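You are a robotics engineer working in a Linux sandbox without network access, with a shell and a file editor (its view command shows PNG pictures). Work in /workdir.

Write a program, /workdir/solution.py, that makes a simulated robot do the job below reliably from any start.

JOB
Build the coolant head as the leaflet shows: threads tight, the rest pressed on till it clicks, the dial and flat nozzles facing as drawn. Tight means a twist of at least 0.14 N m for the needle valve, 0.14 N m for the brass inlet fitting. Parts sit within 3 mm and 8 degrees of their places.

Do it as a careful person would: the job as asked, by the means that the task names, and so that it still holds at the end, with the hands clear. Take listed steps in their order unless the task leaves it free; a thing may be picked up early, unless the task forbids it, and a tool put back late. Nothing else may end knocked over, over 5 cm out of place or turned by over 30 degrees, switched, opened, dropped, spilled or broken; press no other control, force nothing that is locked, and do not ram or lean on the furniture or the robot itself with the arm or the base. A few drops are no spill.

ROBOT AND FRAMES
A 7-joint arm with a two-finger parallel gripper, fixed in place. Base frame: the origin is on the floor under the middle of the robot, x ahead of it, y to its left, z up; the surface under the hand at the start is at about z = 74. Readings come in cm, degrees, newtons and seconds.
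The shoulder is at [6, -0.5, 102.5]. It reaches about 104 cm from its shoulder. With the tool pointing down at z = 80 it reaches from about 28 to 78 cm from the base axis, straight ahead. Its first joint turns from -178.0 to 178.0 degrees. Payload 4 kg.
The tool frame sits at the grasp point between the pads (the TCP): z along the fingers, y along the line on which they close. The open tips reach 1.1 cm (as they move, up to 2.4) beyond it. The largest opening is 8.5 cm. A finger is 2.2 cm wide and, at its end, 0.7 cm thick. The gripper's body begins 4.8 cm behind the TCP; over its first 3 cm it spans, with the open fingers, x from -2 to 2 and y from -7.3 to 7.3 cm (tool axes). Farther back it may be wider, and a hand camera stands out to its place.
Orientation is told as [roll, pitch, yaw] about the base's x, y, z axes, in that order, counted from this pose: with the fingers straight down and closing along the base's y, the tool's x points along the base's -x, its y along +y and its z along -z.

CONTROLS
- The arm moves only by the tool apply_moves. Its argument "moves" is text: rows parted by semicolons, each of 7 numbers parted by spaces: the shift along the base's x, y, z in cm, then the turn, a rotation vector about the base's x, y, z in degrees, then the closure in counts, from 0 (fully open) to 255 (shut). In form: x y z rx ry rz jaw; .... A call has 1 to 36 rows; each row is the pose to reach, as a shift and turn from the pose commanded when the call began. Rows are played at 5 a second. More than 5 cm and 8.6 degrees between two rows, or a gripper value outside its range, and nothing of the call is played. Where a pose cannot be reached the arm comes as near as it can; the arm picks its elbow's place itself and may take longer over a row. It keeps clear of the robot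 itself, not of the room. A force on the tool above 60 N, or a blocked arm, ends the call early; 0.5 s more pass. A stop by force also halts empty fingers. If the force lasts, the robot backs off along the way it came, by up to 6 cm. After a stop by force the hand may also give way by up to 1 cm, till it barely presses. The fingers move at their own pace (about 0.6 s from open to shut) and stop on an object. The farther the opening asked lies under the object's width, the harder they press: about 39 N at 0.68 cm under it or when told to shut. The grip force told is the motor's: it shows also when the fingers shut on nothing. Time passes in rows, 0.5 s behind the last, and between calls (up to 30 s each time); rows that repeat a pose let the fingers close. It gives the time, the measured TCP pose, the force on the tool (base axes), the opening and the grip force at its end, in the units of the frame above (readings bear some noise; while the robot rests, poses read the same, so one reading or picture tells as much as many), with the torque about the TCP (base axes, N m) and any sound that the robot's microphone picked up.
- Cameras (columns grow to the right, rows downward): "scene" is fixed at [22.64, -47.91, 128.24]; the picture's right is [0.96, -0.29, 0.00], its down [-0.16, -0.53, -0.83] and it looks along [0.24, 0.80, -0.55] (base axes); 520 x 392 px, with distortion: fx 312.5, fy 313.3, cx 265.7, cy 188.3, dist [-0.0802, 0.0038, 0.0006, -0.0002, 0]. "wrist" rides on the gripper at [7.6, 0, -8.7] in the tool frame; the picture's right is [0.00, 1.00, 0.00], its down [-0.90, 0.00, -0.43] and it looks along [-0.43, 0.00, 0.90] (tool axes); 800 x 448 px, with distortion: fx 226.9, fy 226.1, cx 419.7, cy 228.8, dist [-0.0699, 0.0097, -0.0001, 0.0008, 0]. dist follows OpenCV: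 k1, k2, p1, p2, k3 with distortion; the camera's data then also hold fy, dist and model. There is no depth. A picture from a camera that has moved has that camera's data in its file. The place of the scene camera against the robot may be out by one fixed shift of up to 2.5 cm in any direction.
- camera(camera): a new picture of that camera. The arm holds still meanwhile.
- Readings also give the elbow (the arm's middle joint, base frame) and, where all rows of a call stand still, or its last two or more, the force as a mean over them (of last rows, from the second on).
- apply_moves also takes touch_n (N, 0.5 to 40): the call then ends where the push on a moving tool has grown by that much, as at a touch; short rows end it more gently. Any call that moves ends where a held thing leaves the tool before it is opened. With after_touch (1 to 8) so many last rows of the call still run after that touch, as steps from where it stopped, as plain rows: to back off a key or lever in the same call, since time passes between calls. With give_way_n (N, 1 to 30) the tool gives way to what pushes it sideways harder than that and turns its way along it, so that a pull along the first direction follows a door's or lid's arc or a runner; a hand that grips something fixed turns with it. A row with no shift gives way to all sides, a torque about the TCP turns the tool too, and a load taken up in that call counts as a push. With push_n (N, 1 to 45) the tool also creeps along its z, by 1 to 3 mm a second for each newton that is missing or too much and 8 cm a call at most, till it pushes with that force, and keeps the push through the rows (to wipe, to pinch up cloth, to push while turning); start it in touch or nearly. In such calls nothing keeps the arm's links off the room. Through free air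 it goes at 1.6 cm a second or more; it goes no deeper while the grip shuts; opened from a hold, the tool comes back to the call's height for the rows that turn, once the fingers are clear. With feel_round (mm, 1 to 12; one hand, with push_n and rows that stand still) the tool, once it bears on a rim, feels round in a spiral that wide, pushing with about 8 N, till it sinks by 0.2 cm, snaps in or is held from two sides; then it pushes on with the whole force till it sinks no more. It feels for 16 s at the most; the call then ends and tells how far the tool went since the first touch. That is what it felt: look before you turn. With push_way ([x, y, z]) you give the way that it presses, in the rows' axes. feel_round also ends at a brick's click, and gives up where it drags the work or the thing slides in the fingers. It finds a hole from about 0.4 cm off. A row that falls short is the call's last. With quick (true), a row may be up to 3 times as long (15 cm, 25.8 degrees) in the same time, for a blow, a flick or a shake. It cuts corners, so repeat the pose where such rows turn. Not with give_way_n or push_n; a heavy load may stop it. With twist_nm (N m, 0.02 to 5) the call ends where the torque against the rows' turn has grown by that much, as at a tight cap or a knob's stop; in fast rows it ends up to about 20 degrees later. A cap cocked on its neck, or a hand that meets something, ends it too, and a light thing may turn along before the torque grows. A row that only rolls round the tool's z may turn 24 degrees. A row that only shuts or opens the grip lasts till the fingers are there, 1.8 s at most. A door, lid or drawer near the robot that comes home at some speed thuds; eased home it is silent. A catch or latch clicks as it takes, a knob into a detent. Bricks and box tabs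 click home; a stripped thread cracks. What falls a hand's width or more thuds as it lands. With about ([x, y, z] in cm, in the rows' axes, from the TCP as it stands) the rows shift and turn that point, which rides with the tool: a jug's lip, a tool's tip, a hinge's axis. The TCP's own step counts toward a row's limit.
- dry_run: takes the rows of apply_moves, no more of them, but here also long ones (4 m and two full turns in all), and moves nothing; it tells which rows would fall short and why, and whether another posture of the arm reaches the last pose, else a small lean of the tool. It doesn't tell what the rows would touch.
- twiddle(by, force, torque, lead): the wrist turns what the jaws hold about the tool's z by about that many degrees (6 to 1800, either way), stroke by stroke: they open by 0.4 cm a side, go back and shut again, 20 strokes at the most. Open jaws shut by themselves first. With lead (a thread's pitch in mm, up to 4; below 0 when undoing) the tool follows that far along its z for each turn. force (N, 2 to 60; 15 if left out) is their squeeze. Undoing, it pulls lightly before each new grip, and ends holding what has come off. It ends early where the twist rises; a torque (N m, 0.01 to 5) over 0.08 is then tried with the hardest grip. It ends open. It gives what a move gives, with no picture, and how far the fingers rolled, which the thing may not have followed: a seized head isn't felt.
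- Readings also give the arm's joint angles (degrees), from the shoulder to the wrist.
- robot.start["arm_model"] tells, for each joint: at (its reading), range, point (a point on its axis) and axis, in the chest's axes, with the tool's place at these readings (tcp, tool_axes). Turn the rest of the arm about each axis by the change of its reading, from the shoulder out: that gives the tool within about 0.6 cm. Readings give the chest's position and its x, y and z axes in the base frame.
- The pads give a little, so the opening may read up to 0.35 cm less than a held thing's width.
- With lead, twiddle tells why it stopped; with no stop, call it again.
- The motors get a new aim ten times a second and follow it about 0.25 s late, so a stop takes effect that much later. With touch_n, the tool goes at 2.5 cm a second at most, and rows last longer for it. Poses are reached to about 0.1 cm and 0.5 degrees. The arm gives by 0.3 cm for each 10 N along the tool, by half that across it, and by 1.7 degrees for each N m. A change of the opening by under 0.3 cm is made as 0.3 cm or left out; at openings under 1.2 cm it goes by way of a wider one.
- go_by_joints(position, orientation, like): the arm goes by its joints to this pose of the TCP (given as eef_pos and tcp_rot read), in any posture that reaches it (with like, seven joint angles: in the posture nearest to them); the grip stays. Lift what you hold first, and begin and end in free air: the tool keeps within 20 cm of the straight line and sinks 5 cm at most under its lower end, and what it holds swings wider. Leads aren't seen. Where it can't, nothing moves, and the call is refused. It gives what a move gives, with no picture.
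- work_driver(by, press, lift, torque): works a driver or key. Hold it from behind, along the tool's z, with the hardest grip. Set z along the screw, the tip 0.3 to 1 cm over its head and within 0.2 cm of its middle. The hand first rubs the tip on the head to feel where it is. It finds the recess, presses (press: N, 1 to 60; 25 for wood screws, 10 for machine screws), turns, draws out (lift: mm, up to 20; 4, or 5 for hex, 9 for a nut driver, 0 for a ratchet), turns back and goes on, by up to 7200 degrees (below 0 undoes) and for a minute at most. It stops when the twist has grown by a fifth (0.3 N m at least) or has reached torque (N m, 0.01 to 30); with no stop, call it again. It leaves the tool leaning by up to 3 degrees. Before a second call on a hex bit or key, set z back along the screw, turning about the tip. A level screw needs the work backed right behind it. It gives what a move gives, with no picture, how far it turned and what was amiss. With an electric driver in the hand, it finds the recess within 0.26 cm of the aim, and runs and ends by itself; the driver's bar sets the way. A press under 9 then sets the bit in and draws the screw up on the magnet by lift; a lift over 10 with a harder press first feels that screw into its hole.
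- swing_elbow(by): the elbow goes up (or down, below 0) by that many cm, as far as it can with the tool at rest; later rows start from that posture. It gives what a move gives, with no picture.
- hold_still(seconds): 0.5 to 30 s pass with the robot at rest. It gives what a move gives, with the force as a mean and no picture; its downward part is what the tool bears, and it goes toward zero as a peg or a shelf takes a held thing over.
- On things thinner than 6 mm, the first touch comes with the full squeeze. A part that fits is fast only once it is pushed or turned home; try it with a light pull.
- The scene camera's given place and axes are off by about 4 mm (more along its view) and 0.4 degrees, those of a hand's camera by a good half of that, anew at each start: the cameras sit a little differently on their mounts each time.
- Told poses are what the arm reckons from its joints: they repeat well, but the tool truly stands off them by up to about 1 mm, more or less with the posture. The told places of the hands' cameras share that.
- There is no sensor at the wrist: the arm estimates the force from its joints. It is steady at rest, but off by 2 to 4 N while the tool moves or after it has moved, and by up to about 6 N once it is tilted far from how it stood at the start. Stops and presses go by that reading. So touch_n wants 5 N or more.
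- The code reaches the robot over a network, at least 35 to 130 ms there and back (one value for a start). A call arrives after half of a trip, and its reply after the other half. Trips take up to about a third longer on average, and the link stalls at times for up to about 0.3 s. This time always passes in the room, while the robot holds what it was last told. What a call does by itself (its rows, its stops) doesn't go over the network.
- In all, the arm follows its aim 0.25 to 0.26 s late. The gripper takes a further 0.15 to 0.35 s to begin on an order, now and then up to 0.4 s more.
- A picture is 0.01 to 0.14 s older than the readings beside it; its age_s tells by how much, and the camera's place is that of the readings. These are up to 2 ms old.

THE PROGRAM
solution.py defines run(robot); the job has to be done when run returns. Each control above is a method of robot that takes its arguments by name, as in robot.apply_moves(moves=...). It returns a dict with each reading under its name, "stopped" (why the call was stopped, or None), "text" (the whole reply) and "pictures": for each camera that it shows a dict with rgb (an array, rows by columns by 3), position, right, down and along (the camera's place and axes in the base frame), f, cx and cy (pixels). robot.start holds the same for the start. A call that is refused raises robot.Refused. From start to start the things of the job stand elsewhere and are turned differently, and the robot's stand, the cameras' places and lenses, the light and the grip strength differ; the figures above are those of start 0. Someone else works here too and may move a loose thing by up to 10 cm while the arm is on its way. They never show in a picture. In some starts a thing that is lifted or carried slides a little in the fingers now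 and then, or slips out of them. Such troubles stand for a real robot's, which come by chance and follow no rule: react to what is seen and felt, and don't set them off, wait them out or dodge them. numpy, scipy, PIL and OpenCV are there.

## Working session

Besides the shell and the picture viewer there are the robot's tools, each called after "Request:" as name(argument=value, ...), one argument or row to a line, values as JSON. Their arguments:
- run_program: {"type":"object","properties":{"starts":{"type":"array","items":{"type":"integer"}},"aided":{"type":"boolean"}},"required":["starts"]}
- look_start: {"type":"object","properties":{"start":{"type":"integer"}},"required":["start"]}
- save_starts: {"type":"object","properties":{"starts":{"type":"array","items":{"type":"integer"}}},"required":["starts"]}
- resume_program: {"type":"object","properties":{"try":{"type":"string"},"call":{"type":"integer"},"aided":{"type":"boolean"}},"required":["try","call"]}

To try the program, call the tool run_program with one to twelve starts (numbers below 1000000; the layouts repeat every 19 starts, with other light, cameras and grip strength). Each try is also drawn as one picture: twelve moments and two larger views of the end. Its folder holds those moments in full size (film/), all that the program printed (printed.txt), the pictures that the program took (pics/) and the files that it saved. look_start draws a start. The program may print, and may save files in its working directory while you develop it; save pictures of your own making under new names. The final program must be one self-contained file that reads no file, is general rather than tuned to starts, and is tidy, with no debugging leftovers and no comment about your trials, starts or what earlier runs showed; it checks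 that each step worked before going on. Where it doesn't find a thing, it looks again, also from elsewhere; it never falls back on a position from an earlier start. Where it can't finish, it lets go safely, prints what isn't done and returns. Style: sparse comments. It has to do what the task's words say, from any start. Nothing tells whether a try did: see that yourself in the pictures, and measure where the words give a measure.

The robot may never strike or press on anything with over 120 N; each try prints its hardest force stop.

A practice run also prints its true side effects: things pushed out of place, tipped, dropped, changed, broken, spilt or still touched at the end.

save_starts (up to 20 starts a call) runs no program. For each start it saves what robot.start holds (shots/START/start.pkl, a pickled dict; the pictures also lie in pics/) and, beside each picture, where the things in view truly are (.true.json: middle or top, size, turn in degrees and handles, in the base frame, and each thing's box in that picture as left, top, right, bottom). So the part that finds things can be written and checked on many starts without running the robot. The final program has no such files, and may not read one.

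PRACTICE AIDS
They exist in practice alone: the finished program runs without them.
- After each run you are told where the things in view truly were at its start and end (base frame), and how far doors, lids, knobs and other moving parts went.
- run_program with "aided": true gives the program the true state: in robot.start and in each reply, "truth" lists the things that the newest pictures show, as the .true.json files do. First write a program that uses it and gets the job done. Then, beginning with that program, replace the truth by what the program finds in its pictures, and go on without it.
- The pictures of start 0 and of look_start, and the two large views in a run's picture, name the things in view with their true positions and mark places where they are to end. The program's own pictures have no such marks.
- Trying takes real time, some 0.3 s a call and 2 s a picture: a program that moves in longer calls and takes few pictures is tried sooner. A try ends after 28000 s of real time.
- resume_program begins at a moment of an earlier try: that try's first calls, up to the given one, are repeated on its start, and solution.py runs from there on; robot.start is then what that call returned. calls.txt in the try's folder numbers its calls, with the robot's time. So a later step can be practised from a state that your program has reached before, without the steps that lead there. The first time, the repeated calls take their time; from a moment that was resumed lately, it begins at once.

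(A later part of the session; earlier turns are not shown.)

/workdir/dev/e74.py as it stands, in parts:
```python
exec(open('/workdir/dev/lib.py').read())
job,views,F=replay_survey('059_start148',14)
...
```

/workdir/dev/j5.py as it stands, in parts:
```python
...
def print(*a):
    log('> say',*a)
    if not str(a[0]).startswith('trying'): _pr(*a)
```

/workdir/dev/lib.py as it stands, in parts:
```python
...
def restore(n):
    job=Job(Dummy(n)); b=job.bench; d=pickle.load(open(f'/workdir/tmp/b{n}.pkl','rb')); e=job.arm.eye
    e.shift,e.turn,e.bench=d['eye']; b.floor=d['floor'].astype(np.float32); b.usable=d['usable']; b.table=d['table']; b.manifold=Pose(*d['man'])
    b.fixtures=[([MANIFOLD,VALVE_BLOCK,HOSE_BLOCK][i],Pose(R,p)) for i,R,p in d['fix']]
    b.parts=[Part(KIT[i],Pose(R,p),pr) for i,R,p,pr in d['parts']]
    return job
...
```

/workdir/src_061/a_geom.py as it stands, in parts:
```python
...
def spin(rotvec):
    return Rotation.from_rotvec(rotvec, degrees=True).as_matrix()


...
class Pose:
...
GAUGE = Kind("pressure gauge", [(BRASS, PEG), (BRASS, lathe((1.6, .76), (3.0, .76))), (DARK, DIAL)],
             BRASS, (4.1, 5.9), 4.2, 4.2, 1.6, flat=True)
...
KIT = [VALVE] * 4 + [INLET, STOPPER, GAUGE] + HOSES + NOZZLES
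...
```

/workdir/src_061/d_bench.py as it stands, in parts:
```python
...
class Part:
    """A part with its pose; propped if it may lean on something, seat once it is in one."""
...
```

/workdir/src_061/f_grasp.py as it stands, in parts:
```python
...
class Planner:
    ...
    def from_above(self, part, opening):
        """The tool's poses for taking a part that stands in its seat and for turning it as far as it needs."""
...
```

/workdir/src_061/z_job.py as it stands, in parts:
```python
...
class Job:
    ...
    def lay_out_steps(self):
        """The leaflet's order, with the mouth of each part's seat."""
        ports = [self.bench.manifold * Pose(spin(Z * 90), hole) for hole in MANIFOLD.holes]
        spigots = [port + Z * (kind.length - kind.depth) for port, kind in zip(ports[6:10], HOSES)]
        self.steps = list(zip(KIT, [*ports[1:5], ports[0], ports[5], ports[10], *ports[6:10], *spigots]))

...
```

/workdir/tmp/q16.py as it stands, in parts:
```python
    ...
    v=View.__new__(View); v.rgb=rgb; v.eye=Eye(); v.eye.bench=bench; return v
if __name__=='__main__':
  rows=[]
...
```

```bash
cd /workdir; ls; cat dev/lg.sh; cat dev/mk.sh; ls tries* 2>/dev/null | tail -5; d=$(ls -d */061_start156 2>/dev/null); echo $d; ls $d | head -30; ls $d/pics | wc -l; cat dev/j1*.py | head -150
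```

```text
__pycache__
dev
final_048.py
final_052.py
final_055.py
final_059.py
old
pics
runs
shots
solution.py
src
src_042
src_046
src_061
start0
tmp
# usage: lg.sh RUNDIR [from] [to] : condensed log
grep -E "^>|^!!|^  =|left the tool|crack|thud|REFUSED|twidd|Error|out of reach" /workdir/runs/$1/log.txt | sed -E 's/ q( -?[0-9]+){7}//; s/the commanded pose.*//; s/ cpu [0-9]+//; s/\{[^}]*\}//; s/ t [0-9.]+ / /; s/the twist at the wrist rose.*/TIGHT/; s/fingers rolled/roll/; s/ F [-0-9. ]+gap/ gap/; s/it found no way there; nothing moved//; s/ mid \[[^]]*\]//; s/needle valve/valve/; s/ +/ /g' | grep -v "^> insert\|^> back_off\|roll: 9[0-9][0-9].0 strokes: 6$" | sed -n "${2:-1},${3:-999}p" | cut -c1-${4:-150}
cd /workdir; cat src/[a-z]_*.py dev/dbg.py dev/$1.py > solution.py; python3 -m py_compile solution.py; date +%T
runs/061_start156
calls.txt
film
film.png
fits.jpg
hand002.pkl
hand006.pkl
hand010.pkl
hand015.pkl
hand019.pkl
hand024.pkl
hand029.pkl
hand031.pkl
hand034.pkl
hand036.pkl
hand038.pkl
hand040.pkl
hand042.pkl
hand044.pkl
hand047.pkl
hand049.pkl
hand054.pkl
hand055.pkl
hand057.pkl
hand058.pkl
hand063.pkl
hand075.pkl
hand080.pkl
hand084.pkl
hand086.pkl
hand091.pkl
318
import traceback as _tb
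def _name(a):
    return a.kind.name if isinstance(a,Part) else a.name if isinstance(a,Kind) else 'G(r%.1f c%.1f t%.0f w%.1f o%.1f sq%d)'%(a.risk,a.cost,angle(a.tool.R[:,2],-Z),a.width,a.opening,a.square) if isinstance(a,Grip) else ''
def _wrap(cls,name):
    f=getattr(cls,name)
    def g(self,*a,**k):
        log('>',name,*[_name(x) for x in a],'cpu %.0f'%_time.process_time())
        try: return f(self,*a,**k)
        except Trouble as e:
            log('!!',name,e); raise
    setattr(cls,name,g)
for _c,_ns in ((Hand,'drag take lay_down insert fasten back_off square_up true_up'),(Scout,'survey take_stock find_again'),(Job,'move_aside make_room')):
    for _n in _ns.split(): _wrap(_c,_n)
_fit=fit; _last=[]
def fit(*a,**k):
    m=_fit(*a,**k); _last[:]=[m,a[0]]; _all.append(m); return m
_all=[]
_N=[0]
def _ov(view,kind,pose,size=160):
    uv=view.project(pose(kind.points)); c=(uv.min(0)+uv.max(0))/2; h=(uv.max(0)-uv.min(0)).max()/2+1.5*view.scale(pose.p); k=size/2/h
    im=cv2.warpAffine(np.ascontiguousarray(view.rgb),np.array([[k,0,size/2-k*c[0]],[0,k,size/2-k*c[1]]]),(size,size),flags=cv2.INTER_CUBIC)
    for _,v in kind.pieces: cv2.polylines(im,[cv2.convexHull(np.round(((view.project(pose(v))-c)*k+size/2)*16).astype(np.int32))],True,(0,255,0),1,cv2.LINE_AA,4)
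    return im
_OV=[]
def _keep(view,kind,pose,text):
    im=_ov(view,kind,pose); cv2.putText(im,'%d %s'%(len(_OV),text),(2,12),0,.42,(255,0,255),1); _OV.append(im)
    o=np.zeros(((len(_OV)+9)//10*160,1600,3),np.uint8)
    for k,i in enumerate(_OV): o[k//10*160:k//10*160+160,k%10*160:k%10*160+160]=i
    cv2.imwrite('fits.jpg',o[...,::-1])
_refit=Scout.refit
def _r(self,part):
    old=part.pose; _all.clear()
    try: _refit(self,part)
    finally:
        m=next((m for m in _all if m.pose is part.pose),max(_all,key=lambda m:m.likeness)); k=part.kind
        if len(_all)>2 or len(_all)==2 and _all[1].likeness>_all[0].likeness: log('  = leans',*['%.3f'%x.likeness for x in _all])
        log('  = refit',len(_OV),k.name,'like %.2f sight %.2f'%(m.likeness,m.sight),'mid',m.pose(k.middle),'moved',m.pose(k.mark)-old(k.mark),'turn %.1f'%turn_between(old.R,m.pose.R),'propped'*bool(part.propped))
        _keep(_last[1][0].view,k,m.pose,'%.2f'%m.likeness)
Scout.refit=_r
_ih=Scout.in_hand
def _i(self,part):
    old=self.arm.pose*part.held; h=part.held
    try: return _ih(self,part)
    finally:
        import pickle; v=_last[1][0].view; e=v.eye; t=self.arm.pose
        pickle.dump(dict(png=cv2.imencode('.png',v.rgb)[1],told=(v.told.R,v.told.p),focal=v.focal,centre=v.centre,dist=v.dist,eye=(e.shift,e.turn,e.bench),tool=(t.R,t.p),gap=v.gap,kind=KIT.index(part.kind),held=(h.R,h.p),
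            seat=(_SEAT[0].R,_SEAT[0].p),hidden=np.packbits(self.bench.clutter(v,part.kind,old(part.kind.points).mean(0),part))),open('hand%03d.pkl'%len(_OV),'wb'))
        m=_last[0]; d=m.pose.p-old.p
        log('  = inhand',len(_OV),part.kind.name,'like %.2f -> %.2f (%.2f)'%(Match(_last[1],old).likeness,m.likeness,_all[-2].likeness),'lat %.2f ax %.2f'%(d@self.arm.pose.R[:,1],d[2]),'turn %.1f'%turn_between(old.R,m.pose.R))
        _keep(_last[1][0].view,part.kind,m.pose,'hand %.2f'%m.likeness)
Scout.in_hand=_i
_ts=Scout.take_stock
def _t(self,views,*a):
    r=_ts(self,views,*a); log('  = stock',len(views),'missing',[k.name for k in r],'table %.2f'%self.bench.table,*['\n      %s %s %s'%(p.kind.name,p.middle,'propped'*bool(p.propped)) for p in self.bench.parts]); return r
Scout.take_stock=_t
_push=Hand.push
def _p(self,force,*w,**o):
    a=self.arm.pose.p; _push(self,force,*w,**o); d=self.arm.pose.p-a; y=self.arm.pose.R[:,1]
    log('  = push',force,'feel'*len(o),'lat %.2f rad %.2f dz %.2f'%(d@y,d@np.cross(y,Z),d[2]),'CLICK'*self.arm.clicked,'held'*self.arm.said('held from two'),'Fz',self.arm.reply['contact_force'][2],
        'sunk %.2f'%(_SEAT[0].p[2]-(self.arm.pose*self.part.held).p[2]) if self.part else '')
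_SEAT=[None]; _os=Hand.over_seat
def _o(self,seat): _SEAT[0]=seat; return _os(self,seat)
Hand.over_seat=_o
_lg=Hand.let_go
def _l(self,gap):
    e=(self.arm.pose*self.part.held).p
    if _SEAT[0] and apart(e,_SEAT[0].p)<1.5: log('  = letgo end',e-_SEAT[0].p)
    return _lg(self,gap)
Hand.let_go=_l
_br=Scout.brightness
def _b(self,g,v,side):
    r=_br(self,g,v,side); log('  = bright',side,'%.2f'%r); return r
Scout.brightness=_b
Hand.push=_p
_run=run
def run(robot):
    try: _run(Spy(robot))
    except Exception: log(_tb.format_exc()); print(_tb.format_exc()[-600:])
def _route(name):
    f=getattr(Pilot,name)
    def g(self,ups,downs):
        t=_time.process_time(); r=f(self,ups,downs)
        if any(p.held for p in self.bench.parts):
            q=np.array([ups[0][1]]+(r[1] if r else [downs[0][1]])); z=self.chain.forward(q)[0][:,2]
            log('  = route',name,'ok' if r else 'NO','dq',np.degrees(q[-1]-q[0]).round().astype(int),'z',*z.round().astype(int),'ends',*([round(w[-1].p[2]) for w in (r[0],r[2][::-1]) if w] if r else []),'%.1fs'%(_time.process_time()-t))
            if name=='low_route' and (not r or z.max()>max(z[0],z[-1])+14):
                import pickle,gzip; W=lambda ws:[([(p.R,p.p) for p in w],q) for w,q in ws]; c=dict(self.chain.__dict__); c['tool']=(c['tool'].R,c['tool'].p)
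                pickle.dump(dict(chain=c,layers=self.relief.layers[:1],table=self.bench.table,outline=self.outline,ups=W(ups),downs=W(downs)),gzip.open('route%d.pkl'%len(_LOG),'wb',1))
        return r
    setattr(Pilot,name,g)
_route('route'); _route('low_route')
```

```bash
cd /workdir; cat src/d_bench.py
```

```text
# ---------------------------------------------------------------- what is on the bench

CELL, CELLS = 0.15, 1400
NOTHING = -1000.0
REACH = 100.0
LIKELY = 0.68


class Part:
    """A part with its pose; propped if it may lean on something, seat once it is in one."""

    def __init__(self, kind, pose, propped=False):
        self.kind, self.pose, self.propped = kind, pose, propped
        self.seat, self.held, self.doubts, self.misses, self.rolled = None, None, 0, 0, 0.0
        self.fast = self.lost = self.fresh = False

    def lose(self):
        self.lost, self.seat = True, None

    @property
    def middle(self):
        return self.pose(self.kind.middle)

    @property
    def lying(self):
        return lies(self.pose)

    @property
    def askew(self):
        return self.kind.turn_needed(azimuth(self.pose.R[:, 0]) - azimuth(self.seat.R[:, 0]))


def solids_of(parts):
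    return [part.pose(v) for part in parts for _, v in part.kind.pieces]


class Relief:
    """Heights of what stands on the bench, grown by several margins."""

    def __init__(self, bench, parts):
        heights = bench.stamped(bench.floor, solids_of(parts))
        self.bench, self.bare, self.layers = bench, (bench.usable & (heights < bench.table))[::4, ::4].copy(), []
        for k in range(1, 11):
            heights = cv2.dilate(heights, disc(1) if k % 2 == 0 else np.ones((3, 3), np.uint8))
            if k in (1, 2, 3, 5, 10):
                self.layers.insert(0, (k * CELL, np.float16(heights - bench.table)))

    def free(self):
        """For every fourth cell, how far the bench round it is bare."""
        return ndimage.distance_transform_edt(self.bare) * 4 * CELL

    def bare_round(self, points):
        i, j = self.bench.cells(points)
        return self.free[i // 4, j // 4].min()

    def room(self, points):
        """The widest margin that all the points keep."""
        cells, height = self.bench.cells(points), points[..., 2] - self.bench.table
        return next((margin for margin, layer in self.layers if (height - layer[cells] > 0.7 * margin).all()), 0.0)

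    def lack(self, points):
        """How much higher each point has to be to pass safely."""
        return np.maximum(3.0, self.layers[0][1][self.bench.cells(points)] + 1.2) - (points[..., 2] - self.bench.table)

    def clear(self, points):
        return self.lack(points).max() < 0


def match_holes(holes, spots):
    """The pose that puts most of a hole pattern on the spots, and which holes it puts there."""
    a, b = holes[:, 0] + 1j * holes[:, 1], spots[:, 0] + 1j * spots[:, 1]
    da, db = a[:, None] - a, b[:, None] - b
    i, j, k, m = np.nonzero((np.abs(np.abs(da)[..., None, None] - np.abs(db)) < 0.45) & np.triu(np.abs(da) > 9)[..., None, None])
    if not len(i):
        return None, np.zeros(len(a), bool)
    turn = np.exp(1j * np.angle(db[k, m] / da[i, j]))
    shift = (b[k] + b[m] - turn * (a[i] + a[j])) / 2
    miss = np.abs((turn[:, None] * a + shift[:, None])[..., None] - b).min(-1)
    best = np.minimum(miss, 0.7).sum(1).argmin()
    pose = Pose(spin(Z * np.degrees(np.angle(turn[best]))), [shift[best].real, shift[best].imag, spots[0, 2]])
    return pose, miss[best] < 0.5


def sightings(fixture, pose, views):
    found = [(k, hole, view.hole(pose(hole), radius)) for k, view in enumerate(views)
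             for hole, radius in zip(fixture.holes, fixture.radii)]
    return [sighting for sighting in found if sighting[2] is not None]


class Bench:
    def __init__(self, shoulder, table):
        self.shoulder, self.table = shoulder, table
        self.origin = shoulder[:2] - CELL * CELLS / 2
        self.floor = np.full((CELLS, CELLS), table + 17, np.float32)
        self.usable, self.inland = np.zeros((CELLS, CELLS), bool), np.zeros((CELLS, CELLS), np.float32)
        self.manifold, self.fixtures, self.parts, self.dead_ends, self.cached = None, [], [], [], {}

    def cells(self, points):
        index = np.clip(((points[..., :2] - self.origin) / CELL + 0.5).astype(int), 0, CELLS - 1)
        return index[..., 0], index[..., 1]

    def grid(self, every):
        span = np.arange(0, CELLS, every) * CELL
        return np.stack(np.meshgrid(self.origin[0] + span, self.origin[1] + span, [self.table], indexing="ij"), -1)[:, :, 0]

    def stamped(self, heights, solids):
        """A copy of a map of heights with convex solids set on it."""
        heights = heights.copy()
        for solid in solids:
            (i0, i1), (j0, j1) = self.cells(np.array([solid.min(0), solid.max(0)]))
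            xy = self.origin + CELL * np.stack(np.mgrid[i0:i1 + 1, j0:j1 + 1], -1)
            faces = ConvexHull(solid).equations
            up = faces[:, 2] > -1e-6
            level = -(xy @ faces[:, :2].T + faces[:, 3]) / np.where(up, np.maximum(faces[:, 2], 1e-6), faces[:, 2])
            top, window = level[..., up].min(-1), heights[i0:i1 + 1, j0:j1 + 1]
            window[:] = np.where(top >= level[..., ~up].max(-1), np.maximum(window, top), window)
        return heights

    def others(self, *skip):
        return [part for part in self.parts if part not in skip and not part.held and not part.lost]

    def relief(self, *skip):
        parts = self.others(*skip)
        key = (self.table, *[part.pose.p.tobytes() for part in parts])
        if key not in self.cached:
            self.cached = dict(list(self.cached.items())[-2:])
            self.cached[key] = Relief(self, parts)
        return self.cached[key]

    def ground(self, point):
        return max(self.table, float(self.floor[self.cells(point)]))

    def find_manifold(self, views):
        """The manifold's pose if one view shows most of its ports, the inlet among them, and all together show the rest."""
        spots = [view.spots(self.table + MANIFOLD.height) for view in views]
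        for pose, hits in (match_holes(MANIFOLD.holes, own) for own in spots):
            if hits.sum() >= 7 and hits[0]:
                miss = np.linalg.norm(pose(MANIFOLD.holes)[:, None] - np.vstack(spots), axis=-1).min(1)
                if (miss < 0.7).sum() >= 10:
                    return pose
        return None

    def calibrate(self, views):
        """Fits the manifold's pose and the hand camera's seat to the ports as all the views show them."""
        eye = views[0].eye
        for _ in range(2):
            seen, start = sightings(MANIFOLD, self.manifold, views), self.manifold
            if len(seen) < 25:
                raise Trouble("the manifold's ports are not seen clearly")

            def pose(x):
                return Pose(spin(Z * x[9]) @ start.R, start.p + x[6:9])

            def residual(x):
                sway, ports = x[10:].reshape(-1, 3), pose(x)
                cams = [view.told * Pose(spin(x[3:6]), x[:3]) + d for view, d in zip(views, sway)]
                return np.concatenate([views[k].project(ports(hole), cams[k]) - uv for k, hole, uv in seen] + [3 * x[10:], .3 * x[:6]])

            x = least_squares(residual, np.r_[eye.shift, eye.turn, np.zeros(4 + 3 * len(views))], loss="soft_l1", f_scale=0.3).x
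            eye.shift, eye.turn, self.manifold = x[:3], x[3:6], pose(x)
            for view in views:
                view.reseat()
        self.table = self.manifold.p[2] - MANIFOLD.height

    def agreed(self, views, colour, points, sought=None):
        """How much the views that show some points see a colour there, leaving out what is known if a kind is sought."""
        total, weight = 0.0, 10.0
        for view in views:
            seen = view.colour(colour) * (~self.clutter(view, sought, view.cam.p - Z) if sought else 1)
            shown = view.shows(points) * view.scale(points) ** 2
            total, weight = total + view.sample(seen, points) * shown, weight + shown
        return np.float32(total / weight)

    def find_blocks(self, views):
        """Finds the two storage blocks by their holes, and the hoses that stand in one."""
        top = self.table + HOSE_BLOCK.height
        grid = self.grid(3)[45:-45, 45:-45] + Z * 6.0
        hoses = grid[peaks(cv2.GaussianBlur(self.agreed(views, BLUE, grid), (0, 0), 1.5), 0.55, 6)][:8] * [1, 1, 0] + Z * top
        spots = np.vstack([view.spots(top) for view in views])
        close = np.linalg.norm(spots[:, None] - spots, axis=-1) < 0.45
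        local = np.abs(self.manifold.inv()(spots))
        chosen = (close.sum(1) >= 3) & (close.argmax(1) == np.arange(len(spots))) & ((local[:, 0] > 5) | (local[:, 1] > 17))
        spots = (close @ spots / close.sum(1, keepdims=True))[chosen]
        self.fixtures, standing = [(MANIFOLD, self.manifold)], []
        for fixture, points in ((VALVE_BLOCK, spots), (HOSE_BLOCK, np.vstack([spots, hoses]))):
            rough, hits = match_holes(fixture.holes, points)
            if hits.sum() < len(hits) - 1:
                continue
            face = skin(fixture.solids[0] * [.8, .95, 0], 1.0)
            rough = min((rough + rough.R[:, 1] * k * np.ptp(fixture.holes[:2, 1]) for k in (0, -1, 1)),
                        key=lambda pose: self.agreed(views, BENCH, pose(face)).mean())
            seen = sightings(fixture, rough, views)

            def pose(x):
                return Pose(spin(Z * x[2]) @ rough.R, rough.p + [x[0], x[1], 0])

            x = least_squares(lambda x: np.concatenate([views[k].project(pose(x)(hole)) - uv for k, hole, uv in seen] + [.3 * x]),
                              np.zeros(3), loss="soft_l1", f_scale=0.3).x
            self.fixtures.append((fixture, pose(x)))
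            for hole in pose(x)(fixture.holes):
                levels = np.arange(2.0, 16.0, 0.2)
                blue = self.agreed(views, BLUE, hole + levels[:, None] * Z) > 0.72
                if blue[:12].mean() > 0.8:
                    kind = min(HOSES, key=lambda k: abs(k.length - k.depth - levels[0] - 0.2 * blue.sum()))
                    standing.append(Part(kind, Pose(np.eye(3), hole - Z * kind.depth)))
        return standing

    def map_surroundings(self, views, least):
        """Heights of the fixtures, of strange things at least that wide, and of walls beyond the bench."""
        every = 4
        grid, step = self.grid(every), CELL * every

        def votes(points):
            return sum((view.sample(view.colour(BENCH), points) > 0.5) & view.shows(points) for view in views)

        bare = (votes(grid) >= 2).astype(np.uint8)
        labels = ndimage.label(cv2.morphologyEx(bare, cv2.MORPH_OPEN, disc(3)))[0]
        outline = cv2.convexHull(cv2.findNonZero((labels == np.bincount(labels[labels > 0]).argmax()).astype(np.uint8)))
        bench = cv2.fillConvexPoly(np.zeros_like(bare), outline, 1)
        near = (np.linalg.norm(grid[..., :2] - self.shoulder[:2], axis=-1) < 55).astype(np.uint8)
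        open_air = cv2.fillConvexPoly(np.zeros_like(bare), cv2.convexHull(cv2.findNonZero(bench | near)), 1)

        fixtures = [pose(solid) for fixture, pose in self.fixtures for solid in fixture.solids]
        fixed = self.stamped(np.full_like(self.floor, NOTHING), fixtures)
        known = cv2.dilate(np.uint8(self.stamped(fixed, solids_of(self.others()))[::every, ::every] > 0), disc(2))
        strange = cv2.morphologyEx(cv2.erode(bench, disc(3)) & (1 - bare) & (1 - known), cv2.MORPH_OPEN, disc(int(least / 2 / step)))

        heights = np.where(cv2.dilate(open_air, disc(14)) > 0, NOTHING, self.table + 70).astype(np.float32)
        i, j = np.nonzero(strange)
        for level in np.arange(2.0, 32.0, 2.0):
            heights[i, j] = self.table + level
            hidden = votes(grid[i, j] + Z * level) < 2
            i, j = i[hidden], j[hidden]

        def fine(coarse):
            return np.roll(np.kron(coarse, np.ones((every, every), coarse.dtype)), -every // 2, (0, 1))

        self.floor, self.cached = np.maximum(fixed, fine(cv2.dilate(heights, disc(1)))), {}
        self.usable = fine(cv2.erode(bench, disc(1)) & (1 - cv2.dilate(strange, disc(1)))) > 0
        self.inland = fine(np.float32(ndimage.distance_transform_edt(bench) * step))

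    def in_sight(self, view, point):
        ray = point + np.arange(1.0, 30.0, 0.4)[:, None] * unit(view.cam.p - point)
        return bool(view.shows(point, 12)) and (ray[:, 2] > self.floor[self.cells(ray)]).all()

    def clutter(self, view, kind, point, *skip):
        """Mask of the pixels that say nothing about a part at a point: what is before it, or coloured like it."""
        solids = []
        for part in self.others(*skip):
            before = view.scale(part.middle) > view.scale(point)
            solids += [part.pose(v) for c, v in part.kind.pieces if before or c in kind.colours]
        for fixture, pose in self.fixtures:
            low, high = fixture.solids[0][[0, -1]]
            beyond, cam = [np.r_[p - high, low - p] for p in (pose.inv()(point), pose.inv()(view.cam.p))]
            if cam[beyond.argmax()] < 0:
                solids.append(pose(fixture.solids[0]))
            if DARK in kind.colours:
                solids += [pose(solid) for solid in fixture.solids[1:]]
            if DARK in kind.colours or (BRASS in kind.colours and fixture is MANIFOLD):
                solids += [pose(hole + ring(1.05, 0.0)) for hole in fixture.holes]
        return view.cover(solids, 1)

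    def patches(self, kind, points, views, *skip):
        return [Patch(view, kind, points, self.clutter(view, kind, points.mean(0), *skip), [points]) for view in views]

    def best_views(self, views, point, most):
        views = [view for view in views if self.in_sight(view, point)]
        return sorted(views, key=lambda view: -view.scale(point) * unit(view.cam.p - point)[2])[:most]

    def candidates(self, kind, views, most, colour=None, rise=0.0):
        """Places where the views agree on a part's colour, that much higher than if it lay, and nothing known accounts for it."""
        grid = self.grid(2)
        usable = self.usable[::2, ::2] & (np.linalg.norm(grid[..., :2] - self.shoulder[:2], axis=-1) < REACH)
        grid[..., 2] = np.maximum(self.floor[::2, ::2], self.table) + 1.0
        score = np.zeros(usable.shape, np.float32)
        score[usable] = self.agreed(views, colour or kind.colour, grid[usable] + Z * rise, kind)
        if DARK in (colour, kind.colour):
            score *= 0.3 + 0.7 * ramp(self.inland[::2, ::2], 2, 4)
        return grid[peaks((cv2.GaussianBlur(score, (0, 0), 2.2) - cv2.GaussianBlur(score, (0, 0), 8)) * usable, 0.08, 8)][:most]

    def rest(self, kind, patches, start):
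        """Fits a part's place and heading on level ground."""
        free = lies(start) or kind.flat
        return fit(patches, lambda x: start.turned(Z * x[2], start(kind.mark)) + [x[0], x[1], 0], np.zeros(3),
                   [.04, .04, 1], [3, 3, 60 if free else 1])

    def lean(self, kind, patches, start):
        """Fits a part that may be raised or tilted."""
        mark = start(kind.mark)
        across = unit(np.cross(Z, start.R[:, 2])) if lies(start) else X
        return fit(patches, lambda x: start.turned(across * x[3] + np.cross(start.R[:, 2], across) * x[4], mark) + x[:3],
                   np.zeros(5), [.04, .04, .04, 1, 1], [2, 2, .5, 12, 40], (1.0, 0.0))

    def identify(self, kind, spot, views, *skip):
        """The best fit of a kind of part at a spot, lying or standing."""
        reach = max(kind.mark[2], kind.length - kind.mark[2]) + 0.8
        patches = self.patches(kind, spot + lathe((-1.0, reach), (1.5, reach)), self.best_views(views, spot, 3), *skip)
        ways = [(az, lean, roll) for lean, roll in ways_to_lie(kind) for az in range(0, 360, 15)]
        if kind.can_stand:
            ways += [(az, lean, 0) for lean in (-90, 90) for az in range(0, 180, 30 if kind.flat else 180)]
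        starts = [patch.centred(resting(kind, *spot[:2], az, lean, spot[2] - 1.0, roll)) for patch in patches[:1] for az, lean, roll in ways]
        starts.sort(key=lambda pose: sum(np.square(patch.misfit(pose, 1.0)).sum() for patch in patches))
        starts = [pose for k, pose in enumerate(starts) if all(turn_between(pose.R, other.R) > 25 for other in starts[:k])]
        return max((self.rest(kind, patches, start) for start in starts[:4]), default=Match([], None),
                   key=lambda match: match.gain * (1.0 if lies(match.pose) else 0.93))

    def place(self, kind, pose, views):
        """A new part at a fitted pose, fitted freely if it touches something."""
        part, points = Part(kind, pose), pose(kind.points)
        part.propped = Relief(self, self.others()).room(points) < 0.25 or points[:, 2].min() > self.table + 0.2
        if part.propped:
            patches = self.patches(kind, points, self.best_views(views, pose(kind.mark) + Z * 0.5, 5))
            leaning = self.lean(kind, patches, pose)
            if leaning.likeness > Match(patches, pose).likeness + 0.03:
                part.pose = leaning.pose
        self.parts.append(part)
        return part

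    def write_off(self, part):
        self.dead_ends.append((part.kind, part.middle))
        part.lose()

    def judge(self, kind, spot, views):
        """The match at a spot; trusted less in a fixture, where the part was written off, or if the dark beyond the bench may be it."""
        match = self.identify(kind, spot, views)
        if match.pose:
            points, middle = match.pose(kind.surface), match.pose(kind.middle)
            buried = np.mean(points[:, 2] < self.floor[self.cells(points)] - 0.5)
            vain = sum(other is kind and apart(place, middle) < 1.5 for other, place in self.dead_ends)
            brink = kind.colour == DARK and self.inland[self.cells(middle)] < 3
            match.trust -= min(buried, 0.12) + 0.1 * min(vain, 3) + 0.15 * brink
        return match

    def search(self, kinds, views, least=LIKELY):
        """Looks for these parts in the views; returns the kinds that it did not find."""
        missing = []
        for kind in (k for k in (*HOSES[::-1], VALVE, GAUGE, INLET, STOPPER) for _ in range(kinds.count(k))):
            matches = [self.judge(kind, spot, views) for spot in self.candidates(kind, views, 4)]
            if kind is GAUGE:  # standing, it hides its stem under its dial
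                dials = (self.judge(kind, spot, views) for spot in self.candidates(kind, views, 2, DARK, 4.0))
                matches += [match for match in dials if match.trust > 0.92]
            best = max(matches, key=lambda match: match.trust * min(1, 2 * match.sight), default=None)
            if best and best.trust > least:
                self.place(kind, best.pose, views)
            else:
                missing.append(kind)
        nozzles = [kind for kind in kinds if kind in NOZZLES]
        spots = self.candidates(nozzles[0], views, len(nozzles) + 1) if nozzles else []
        matches = [[self.judge(kind, spot, views) for kind in nozzles] for spot in spots]
        if matches:
            for i, j in zip(*linear_sum_assignment([[match.trust for match in row] for row in matches], maximize=True)):
                if matches[i][j].trust > least:
                    self.place(nozzles[j], matches[i][j].pose, views)
                    nozzles[j] = None
        return missing + [kind for kind in nozzles if kind]
```

```bash
cd /workdir; ls runs/061_start156/ | tail -30; grep -n "pressure gauge" runs/061_start156/log.txt | head -20; cat dev/lib.py; cat dev/dbg.py
```

```text
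hand006.pkl
hand010.pkl
hand015.pkl
hand019.pkl
hand024.pkl
hand029.pkl
hand031.pkl
hand034.pkl
hand036.pkl
hand038.pkl
hand040.pkl
hand042.pkl
hand044.pkl
hand047.pkl
hand049.pkl
hand054.pkl
hand055.pkl
hand057.pkl
hand058.pkl
hand063.pkl
hand075.pkl
hand080.pkl
hand084.pkl
hand086.pkl
hand091.pkl
log.txt
pics
printed.txt
route1440.pkl
solution.py
54:      pressure gauge [ 63.5  -30.17  75.08]  
624:> take pressure gauge  G(r0.0 c0.0 t0 w7.1 o8.5 sq0) cpu 79
633:  = refit 26 pressure gauge like 0.96 sight 1.00 mid [ 63.55 -30.29  75.08] moved [ 0.03 -0.13  0.  ] turn 0.8 
650:> take pressure gauge  G(r0.0 c1.9 t45 w4.2 o6.6 sq1) cpu 81
659:  = refit 27 pressure gauge like 0.98 sight 1.00 mid [ 64.28 -34.37  75.09] moved [-0.21  0.07  0.  ] turn 1.2 
670:> DROP pressure gauge [ 62.7  -29.66  81.23] gap 0.0
671:!! insert DROP pressure gauge
672:> say trying again: DROP pressure gauge
677:> find_again pressure gauge   cpu 82
688:> take pressure gauge  G(r0.1 c1.4 t38 w4.2 o6.6 sq1) cpu 88
695:  = refit 28 pressure gauge like 0.98 sight 1.00 mid [ 60.29 -28.23  75.08] moved [ 0.06 -0.01  0.  ] turn 0.1 
711:  = inhand 29 pressure gauge like 0.96 -> 0.98 (0.98) lat 0.16 ax 0.04 turn 0.8
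728:> fasten pressure gauge cpu 89
729:!! fasten the pressure gauge cannot be reached from above
730:> say trying again: the pressure gauge cannot be reached from above
732:> fasten pressure gauge cpu 89
733:!! fasten the pressure gauge cannot be reached from above
734:> say trying again: the pressure gauge cannot be reached from above
736:> fasten pressure gauge cpu 89
737:!! fasten the pressure gauge cannot be reached from above
import glob,json,sys,pickle,time
for f in sorted(glob.glob('/workdir/src/[a-z]_*.py')): exec(compile(open(f).read(),f,'exec'))
np.set_printoptions(precision=2,suppress=True,linewidth=170)
CT=np.array([[0,1,0],[-.9029,0,-.4299],[-.4299,0,.9029]]).T
def loadpic(path):
    p=json.load(open(path+'.json')); p['rgb']=cv2.imread(path+'.png')[...,::-1].copy(); return p
def loadview(path,eye,gap=8.5):
    p=loadpic(path)
    R=Rotation.from_matrix(np.array([p[k] for k in ('right','down','along')]).T@CT.T).as_matrix()
    return View(p,eye,Pose(R,np.array(p['position'])-R@LENS),gap)
def save(path,rgb): cv2.imwrite(path,np.ascontiguousarray(rgb[...,::-1]))
def mont(ims,c):
    h,w=max(i.shape[0] for i in ims),max(i.shape[1] for i in ims)
    r=(len(ims)+c-1)//c
    o=np.zeros((r*h,c*w,3),np.uint8)
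    for k,i in enumerate(ims):
        o[k//c*h:k//c*h+i.shape[0],k%c*w:k%c*w+i.shape[1]]=i
    return o
def overlay(view,kind,pose,size=320,pad=1.0,rgb=None):
    uv=view.project(pose(kind.points)); c=(uv.min(0)+uv.max(0))/2; h=(uv.max(0)-uv.min(0)).max()/2+pad*view.scale(pose.p); k=size/2/h
    M=np.array([[k,0,size/2-k*c[0]],[0,k,size/2-k*c[1]]])
    im=cv2.warpAffine(view.rgb if rgb is None else rgb,M,(size,size),flags=cv2.INTER_CUBIC)
    for _,v in kind.pieces:
        cv2.polylines(im,[cv2.convexHull(np.round(((view.project(pose(v))-c)*k+size/2)*16).astype(np.int32))],True,(0,255,0),1,cv2.LINE_AA,4)
    return im
def truth(s):
    T={}
    for c in ('scene','wrist'):
        for t in json.load(open(f'/workdir/shots/{s%19}/pics/000_{c}.true.json'))['things']: T[(t['name'],tuple(t['centre']))]=t
    return list(T.values())
def folder(n): return [d for d in sorted(glob.glob(f'/workdir/runs/01[567]_start{n}'))][-1]
class Dummy:
    class Refused(Exception): pass
    def __init__(s,n): s.start=pickle.load(open((glob.glob(f'/workdir/shots/{n}/start.pkl')+[f'/workdir/shots/{n%19}/start.pkl'])[0],'rb'))
def survey_views(n,job):
    F=[f[:-4] for f in sorted(glob.glob(folder(n)+'/pics/*_wrist.png')) if not f.split('/')[-1].startswith('000')]
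    return [loadview(f,job.arm.eye) for f in F]
def tname(kind): return {'inlet fitting':'inlet','stopper':'stopper'}.get(kind.name,kind.name.replace(' hose',' coolant hose'))
def restore(n):
    job=Job(Dummy(n)); b=job.bench; d=pickle.load(open(f'/workdir/tmp/b{n}.pkl','rb')); e=job.arm.eye
    e.shift,e.turn,e.bench=d['eye']; b.floor=d['floor'].astype(np.float32); b.usable=d['usable']; b.table=d['table']; b.manifold=Pose(*d['man'])
    b.fixtures=[([MANIFOLD,VALVE_BLOCK,HOSE_BLOCK][i],Pose(R,p)) for i,R,p in d['fix']]
    b.parts=[Part(KIT[i],Pose(R,p),pr) for i,R,p,pr in d['parts']]
    return job
def tint(view):
    pal=np.array([[255,0,0],[220,220,0],[255,130,0],[0,80,255],[160,0,200],[255,255,255],[50,50,50]],np.float32)
    return np.clip(view.maps/255@pal,0,255).astype(np.uint8)
def topmap(b,k=0.4):
    h=b.relief().layers[-1][1].astype(float)
    im=cv2.applyColorMap(np.clip(h/30*255,0,255).astype(np.uint8),cv2.COLORMAP_JET)[...,::-1].copy()
    im[h<-1]=(90,90,90); im[(h<-1)&b.usable]=(200,190,170)
    for p in b.others():
        a,c=[tuple(int(v) for v in b.cells(p.pose(Z*z))[::-1]) for z in (p.kind.length,0)]
        cv2.circle(im,c,4,(255,0,255),-1)
    for r in (50,70,90): cv2.circle(im,(700,700),int(r/CELL),(0,0,0),1)
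    im=im[700:1400,100:1350][::-1,::-1]
    return cv2.resize(im,None,fx=k,fy=k,interpolation=cv2.INTER_AREA)
def replay_survey(d,n=None):
    s=int(d.split('start')[-1]); d='/workdir/runs/'+d; job=Job(Dummy(s)); b=job.bench
    n=n or int(re.search(r'stock (\d+)',open(d+'/log.txt').read())[1])
    F=sorted(glob.glob(d+'/pics/*_wrist.png'),key=lambda f:int(f.split('/')[-1].split('_')[0]))[1:]
    views=[loadview(f[:-4],job.arm.eye) for f in F[:n]]
    for k in range(len(views)):
        if not b.manifold: b.manifold=b.find_manifold(views[:k+1])
    b.calibrate(views); job.arm.eye.learn_bench(views)
    return job,views,F
def cached_survey(s):
    import os
    d,n=pickle.load(open('/workdir/tmp/D.pkl','rb'))[s]; c='/workdir/tmp/cal_%s.pkl'%d
    if not os.path.exists(c):
        job,views,F=replay_survey(d,n); e=job.arm.eye; b=job.bench
        pickle.dump((e.shift,e.turn,b.manifold.R,b.manifold.p,b.table,F[:n]),open(c,'wb')); return job,views
    job=Job(Dummy(s)); e=job.arm.eye; b=job.bench; e.shift,e.turn,R,p,b.table,F=pickle.load(open(c,'rb')); b.manifold=Pose(R,p)
    views=[loadview(f[:-4],e) for f in F]; e.learn_bench(views); return job,views
def true_places(s,kind):
    P=[]
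    for t in truth(s):
        if tname(kind) in t['name'] and all(apart(t['centre'],p)>1 for p in P): P.append(np.array(t['centre'],float))
    return P


np.set_printoptions(precision=2,suppress=True,linewidth=170)
import time as _time
_KNOWN=('t:','eef_pos','tcp_rot','contact_force','wrist_torque','finger_gap','grasp_force','joint','elbow','chest','mean force')
_LOG=[]
def log(*a):
    _LOG.append(' '.join(str(x) for x in a)); open('log.txt','a').write(_LOG[-1]+'\n')
class Spy:
    def __init__(s,robot): s.r=robot; s.start=robot.start; s.Refused=robot.Refused; s.n=0
    def __getattr__(s,name):
        f=getattr(s.r,name)
        def call(**kw):
            try: o=f(**kw)
            except s.Refused as e:
                s.n+=1; log('   #%d'%s.n,name,'REFUSED',str(e)[:200],np.array(kw.get('position',0)),np.round(kw.get('like',0))); raise
            s.n+=1
            if 'eef_pos' not in o: log('   #%d'%s.n,name); return o
            ex=[l[:110] for l in o['text'].split('\n') if not l.startswith(_KNOWN)]
            arg={k:v for k,v in kw.items() if k not in('moves','position','orientation','like')}
            if 'moves' in kw: r=kw['moves'].split(';'); arg='%dr [%s] %s'%(len(r),' '.join('%g'%round(float(v),2) for v in r[-1].split()),arg or '')
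            if 'like' in kw: arg='dq %d'%np.abs(np.array(kw['like'])-o['joint angles']).max()
            log('   #%d'%s.n,name[:5],arg,'t',o['t'],'p',*o['eef_pos'],'q',*[round(v) for v in o['joint angles']],'F',*[round(v,1) for v in o.get('mean force',o['contact_force'])],'gap',o['finger_gap'],*ex)
            return o
        return call
_ci=Chain.__init__
def _c(self,start,tool):
    _ci(self,start,tool); self.tool=Pose(np.eye(3),np.zeros(3))
    p,R=self.forward(np.radians(start['joint angles'])[None])[:2]
    _ci(self,start,Pose(R[0],p[0]).inv()*tool)
Chain.__init__=_c
```

View /workdir/runs/061_start156/film.png

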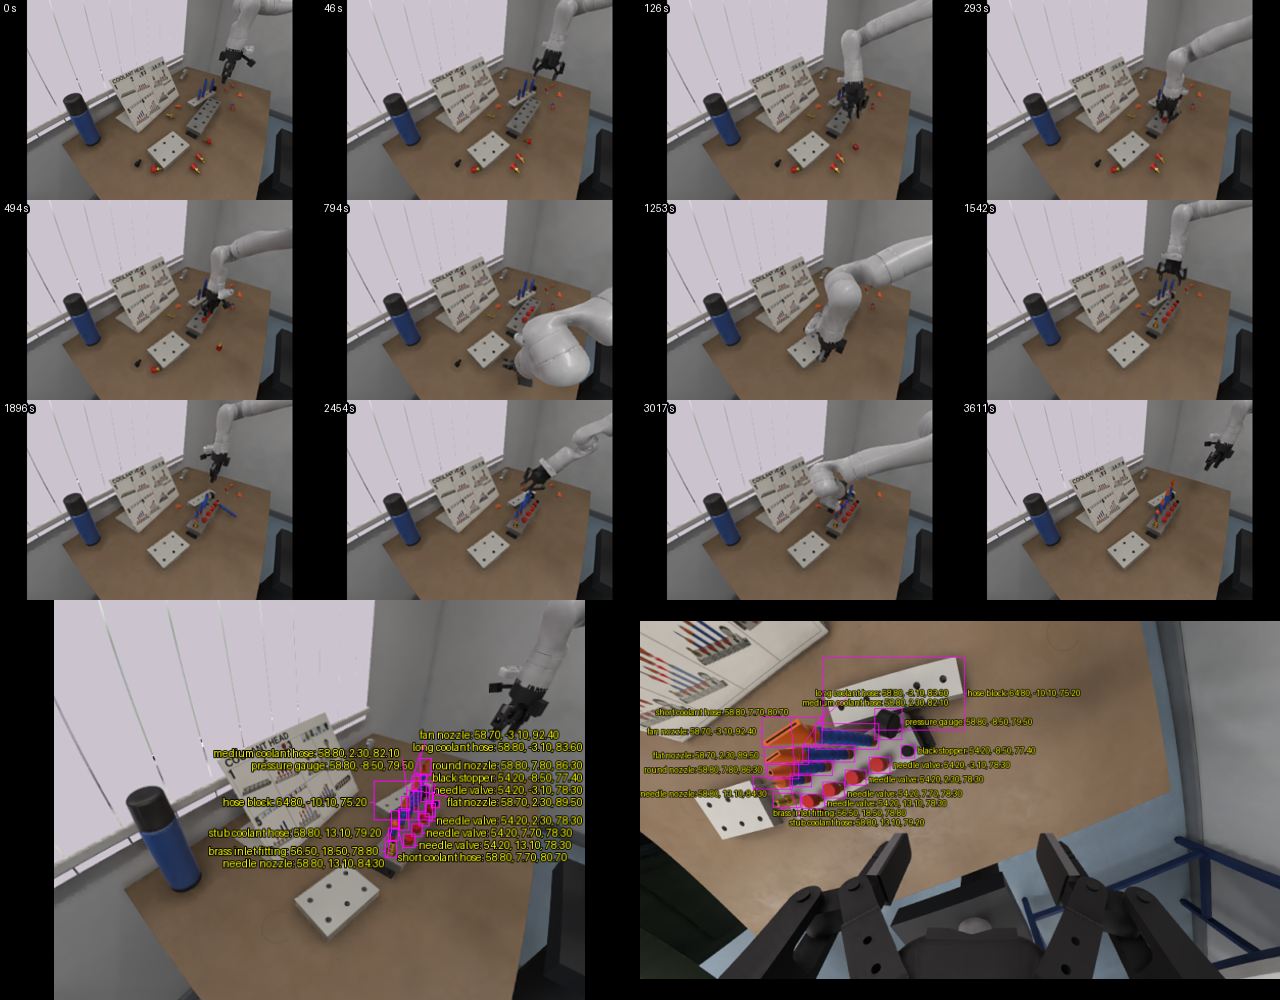

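```bash
cd /workdir; ls tmp/b*.pkl | tr '\n' ' '; sed -n '/^def hand_skin/,/^class/p' src/*.py | head -70; grep -n "def turn_needed" -A8 src/*.py; grep -n "GAUGE = " -A6 src/*.py; cat > tmp/gchk.py <<'E'
exec(open('/workdir/dev/lib.py').read())
def state(n):
    job=restore(n); b=job.bench; job.lay_out_steps()
    k=KIT.index(GAUGE)
    rest=[p for p in b.parts if p.kind in KIT[k+1:]]
    b.parts=rest
    for kind,seat in job.steps[:k]:
        p=Part(kind,seat-Z*kind.depth); p.seat=seat; p.fast=True; b.parts.append(p)
    seat=job.steps[k][1]; g=Part(GAUGE,seat); g.seat=seat; b.parts.append(g)
    return job,g,seat
if __name__=='__main__':
  for n in map(int,sys.argv[1:]):
    job,g,seat=state(n); out=''
    for yaw in range(-180,180,30):
        g.pose=seat*Pose(spin(Z*yaw),-Z*1.3)
        try: job.planner.from_above(g,3.8); out+='.'
        except Trouble: out+='X'
    print(n,out,flush=True)
E
time python tmp/gchk.py 4
```

```text
tmp/b19.pkl tmp/b20.pkl tmp/b21.pkl tmp/b22.pkl tmp/b23.pkl tmp/b24.pkl tmp/b25.pkl tmp/b26.pkl tmp/b27.pkl tmp/b28.pkl tmp/b29.pkl tmp/b30.pkl tmp/b31.pkl tmp/b32.pkl tmp/b33.pkl tmp/b34.pkl tmp/b35.pkl tmp/b36.pkl tmp/b37.pkl def hand_skin(gap):
    """Surface points of the fingers' ends, and of the rest of the gripper."""
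    pieces = hand_pieces(gap)
    return (np.vstack([skin(v, 0.3) for v in pieces[:4]]),
            np.vstack([skin(v, 0.7) for v in pieces[4:14]] + [skin(v, 1.2) for v in pieces[14:]]))


# ---------------------------------------------------------------- pictures

def ramp(v, low, high):
    return np.clip((v - low) / (high - low), 0, 1)


def chroma(rgb):
    im = cv2.GaussianBlur(rgb.astype(np.float32), (0, 0), 0.6) + 6
    return np.log(im[..., 0] / im[..., 1]), np.log(im[..., 1] / im[..., 2]), im.mean(-1)


def disc(radius):
    return cv2.getStructuringElement(cv2.MORPH_ELLIPSE, (2 * radius + 1,) * 2)


def peaks(image, least, radius):
    """Indices of the local maxima above a level, highest first."""
    i, j = np.nonzero((image > least) & (image == cv2.dilate(image, disc(radius))))
    order = np.argsort(-image[i, j])
    return i[order], j[order]


class Eye:
src/a_geom.py:137:    def turn_needed(self, yaw):
src/a_geom.py-138-        """The turn that makes it face as drawn when it stands at this yaw in its seat."""
src/a_geom.py-139-        return self.flat * (wrap(-2 * yaw) / 2 if self in NOZZLES else wrap(-yaw))
src/a_geom.py-140-
src/a_geom.py-141-    @functools.cached_property
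src/a_geom.py-142-    def surface(self):
src/a_geom.py-143-        edges = np.vstack([v[ConvexHull(v).simplices[:, pair]] for _, v in self.pieces for pair in ([0, 1], [1, 2], [0, 2])])
src/a_geom.py-144-        points = np.linspace(edges[:, 0], edges[:, 1], 20).reshape(-1, 3)
src/a_geom.py-145-        return points[np.unique(np.round(points / 0.2), axis=0, return_index=True)[1]]
src/a_geom.py:175:GAUGE = Kind("pressure gauge", [(BRASS, PEG), (BRASS, lathe((1.6, .76), (3.0, .76))), (DARK, DIAL)],
src/a_geom.py-176-             BRASS, (4.1, 5.9), 4.2, 4.2, 1.6, flat=True)
src/a_geom.py-177-HOSES = [hose("stub", 2), hose("short", 4), hose("medium", 6), hose("long", 8)]
src/a_geom.py-178-NOZZLES = [nozzle("needle", [(ORANGE, lathe((1.3, 1.03), (2.2, .3))), (PALE, lathe((2.2, .14), (5.2, .14)))], 12.0),
src/a_geom.py-179-           nozzle("round", [(ORANGE, lathe((1.3, 1.03), (3.3, .38)))], 16.0),
src/a_geom.py-180-           nozzle("flat", flare(1.25), 16.0, True),
src/a_geom.py-181-           nozzle("fan", flare(2.4), 16.0, True)]Traceback (most recent call last):
  File "/workdir/tmp/gchk.py", line 13, in <module>
    job,g,seat=state(n); out=''
               ~~~~~^^^
  File "/workdir/tmp/gchk.py", line 3, in state
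    job=restore(n); b=job.bench; job.lay_out_steps()
  File "<string>", line 40, in restore
FileNotFoundError: [Errno 2] No such file or directory: '/workdir/tmp/b4.pkl'

real	0m0.551s
user	0m0.648s
sys	0m0.076s
```

```bash
cd /workdir; time (python tmp/gchk.py 23 19 20 21 22 24 25 26 27 > tmp/g1.txt 2>&1 & python tmp/gchk.py 28 29 30 31 32 33 34 35 36 37 > tmp/g2.txt 2>&1; wait); cat tmp/g1.txt tmp/g2.txt
```

```text
23 XXXXXX......
19 ............
20 ............
21 ............
22 ............
24 ............
25 ............
26 ............
27 ............
28 ............
29 ............
30 ............
31 ............
32 ............
33 ............
34 ............
35 ............
36 ............
37 ............
real	0m16.636s
user	0m28.641s
sys	0m1.289s
```

```bash
cd /workdir; sh dev/lg.sh 061_start154 | grep -v "= route" | sed -n '/take round nozzle/,/FAILED/p' | head -70; echo ------; sh dev/lg.sh 061_start155 | grep -v "= route" | sed -n '/take medium/,/FAILED/p' | head -70
```

```text
> take round nozzle G(r0.0 c2.1 t57 w2.1 o4.5 sq1)
 = refit 59 round nozzle like 0.99 sight 0.99 moved [ 0.03 -0.02 0. ] turn 0.1 
> DROP round nozzle [58.74 2.82 89.66] gap 0.0
!! insert DROP round nozzle
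> say trying again: DROP round nozzle
 = letgo end [0.01 0.05 2.49]
> find_again round nozzle 
> make_room round nozzle
> move_aside flat nozzle G(r2.8 c0.0 t0 w2.8 o5.2 sq0)
> take flat nozzle G(r2.8 c0.0 t0 w2.8 o5.2 sq0)
 = refit 60 flat nozzle like 0.96 sight 0.32 moved [-0.92 -0.8 0. ] turn 1.3 
> lay_down
> take round nozzle G(r1.5 c0.1 t20 w3.6 o6.0 sq0)
 = refit 61 round nozzle like 0.00 sight 0.99 moved [-2.17 -1.03 0. ] turn 12.5 propped
!! take the round nozzle is not where it was
> say trying again: the round nozzle is not where it was
> find_again round nozzle 
> make_room round nozzle
> move_aside flat nozzle G(r2.6 c0.0 t0 w4.4 o6.8 sq0)
> take flat nozzle G(r2.6 c0.0 t0 w4.4 o6.8 sq0)
 = refit 62 flat nozzle like 0.98 sight 0.32 moved [0.36 0.02 0. ] turn 5.7 
> lay_down
> take round nozzle G(r0.3 c0.0 t0 w2.1 o4.5 sq0)
 = refit 63 round nozzle like 0.00 sight 0.99 moved [-1.49 -1.92 0. ] turn 7.7 propped
!! take the round nozzle is not where it was
> say trying again: the round nozzle is not where it was
> find_again round nozzle 
> make_room round nozzle
> say trying again: the round nozzle cannot be gripped
> find_again round nozzle 
> make_room round nozzle
> say trying again: the round nozzle cannot be gripped
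> find_again round nozzle 
> make_room round nozzle
> say trying again: the round nozzle cannot be gripped
> find_again round nozzle 
> take_stock 
 = stock 14 missing [] table 73.99 
> take round nozzle G(r0.0 c2.1 t45 w2.1 o4.5 sq1)
 = leans 0.829 0.844 0.830 0.835 0.764
 = refit 64 round nozzle like 0.83 sight 0.99 moved [ 0.05 -0.04 0. ] turn 1.7 
 = inhand 65 round nozzle like 0.87 -> 0.88 (0.91) lat 0.16 ax 0.01 turn 0.0
 = push 20 lat 0.03 rad -0.05 dz -0.74 Fz 2.2 sunk 0.60
 = push 20 feel lat 0.05 rad -0.03 dz -0.10 Fz 0.7 sunk 0.61
 = push 32 lat 0.02 rad 0.00 dz -0.09 Fz 1.3 sunk 0.65
!! insert the round nozzle did not go into its seat
> say trying again: the round nozzle did not go into its seat
> lay_down
> take round nozzle G(r0.0 c2.1 t64 w2.1 o4.5 sq1)
 = leans 0.809 0.827 0.812 0.845 0.769
 = refit 66 round nozzle like 0.81 sight 0.99 moved [-0.16 0.29 -0. ] turn 0.2 
 = inhand 67 round nozzle like 0.82 -> 0.86 (0.89) lat 0.11 ax -0.27 turn 0.0
 = push 20 lat 0.02 rad -0.03 dz -0.73 Fz 3.3 sunk 0.57
 = push 20 feel lat 0.01 rad -0.03 dz -0.01 Fz 2.7 sunk 0.58
 = push 32 lat 0.00 rad 0.04 dz -0.12 Fz 2.3 sunk 0.66
!! insert the round nozzle did not go into its seat
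> say trying again: the round nozzle did not go into its seat
> lay_down
> take round nozzle G(r0.0 c2.4 t64 w2.1 o4.5 sq1)
 = leans 0.810 0.831 0.810 0.844 0.769
 = refit 68 round nozzle like 0.81 sight 0.99 moved [-0.21 0.36 0. ] turn 0.1 
 = inhand 69 round nozzle like 0.81 -> 0.85 (0.88) lat 0.13 ax -0.25 turn 0.0
 = push 20 lat 0.02 rad -0.03 dz -0.67 Fz 3.0 sunk 0.54
 = push 20 feel lat -0.01 rad -0.02 dz -0.01 Fz 2.3 sunk 0.54
 = push 32 lat 0.03 rad 0.04 dz -0.12 Fz 3.8 sunk 0.62
!! insert the round nozzle did not go into its seat
> say trying again: the round nozzle did not go into its seat
> lay_down
> take round nozzle G(r0.0 c2.7 t57 w2.1 o4.5 sq1)
 = leans 0.817 0.843 0.817 0.836 0.761
------
> take medium hose G(r0.0 c0.1 t15 w2.0 o4.4 sq1)
 = refit 40 medium hose like 0.97 sight 0.99 moved [ 0.09 -0.32 0. ] turn 0.0 
 #808 apply 3r [0 0 0 0 0 0 164] p 64.97 2.09 97.11 gap 2.99 heard: thud
> DROP medium hose [65.23 2.07 92.09] gap 0.0
!! insert DROP medium hose
> say trying again: DROP medium hose
> find_again medium hose 
> make_room medium hose
> take medium hose G(r7.0 c0.9 t62 w2.4 o3.5 sq0)
 = refit 41 medium hose like 0.98 sight 0.79 moved [-0.06 -0.02 0. ] turn 0.4 propped
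!! take the fingers missed the medium hose
> say trying again: the fingers missed the medium hose
> make_room medium hose
> take medium hose G(r8.1 c0.9 t62 w2.4 o4.0 sq0)
 = refit 42 medium hose like 0.98 sight 0.83 moved [0.46 0.7 0. ] turn 1.7 propped
!! take the medium hose cannot be gripped
> say trying again: the medium hose cannot be gripped
> make_room medium hose
> say trying again: the medium hose cannot be gripped
> find_again medium hose 
> make_room medium hose
> say trying again: the medium hose cannot be gripped
> find_again medium hose 
> make_room medium hose
> say trying again: the medium hose cannot be gripped
> find_again medium hose 
> take_stock 
 = stock 14 missing [] table 74.04 
> make_room medium hose
> say trying again: the medium hose cannot be gripped
> find_again medium hose 
> take_stock 
 = stock 14 missing [] table 74.04 
> make_room medium hose
> say trying again: the medium hose cannot be gripped
> find_again medium hose 
> take_stock 
 = stock 14 missing [] table 74.04 
> make_room medium hose
> say trying again: the medium hose cannot be gripped
> find_again medium hose 
> take_stock 
 = stock 13 missing [] table 74.04 
> make_room medium hose
> say trying again: the medium hose cannot be gripped
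> find_again medium hose 
> take_stock 
 = stock 14 missing [] table 74.04 
> make_room medium hose
> say trying again: the medium hose cannot be gripped
> FAILED the medium hose could not be fitted
```

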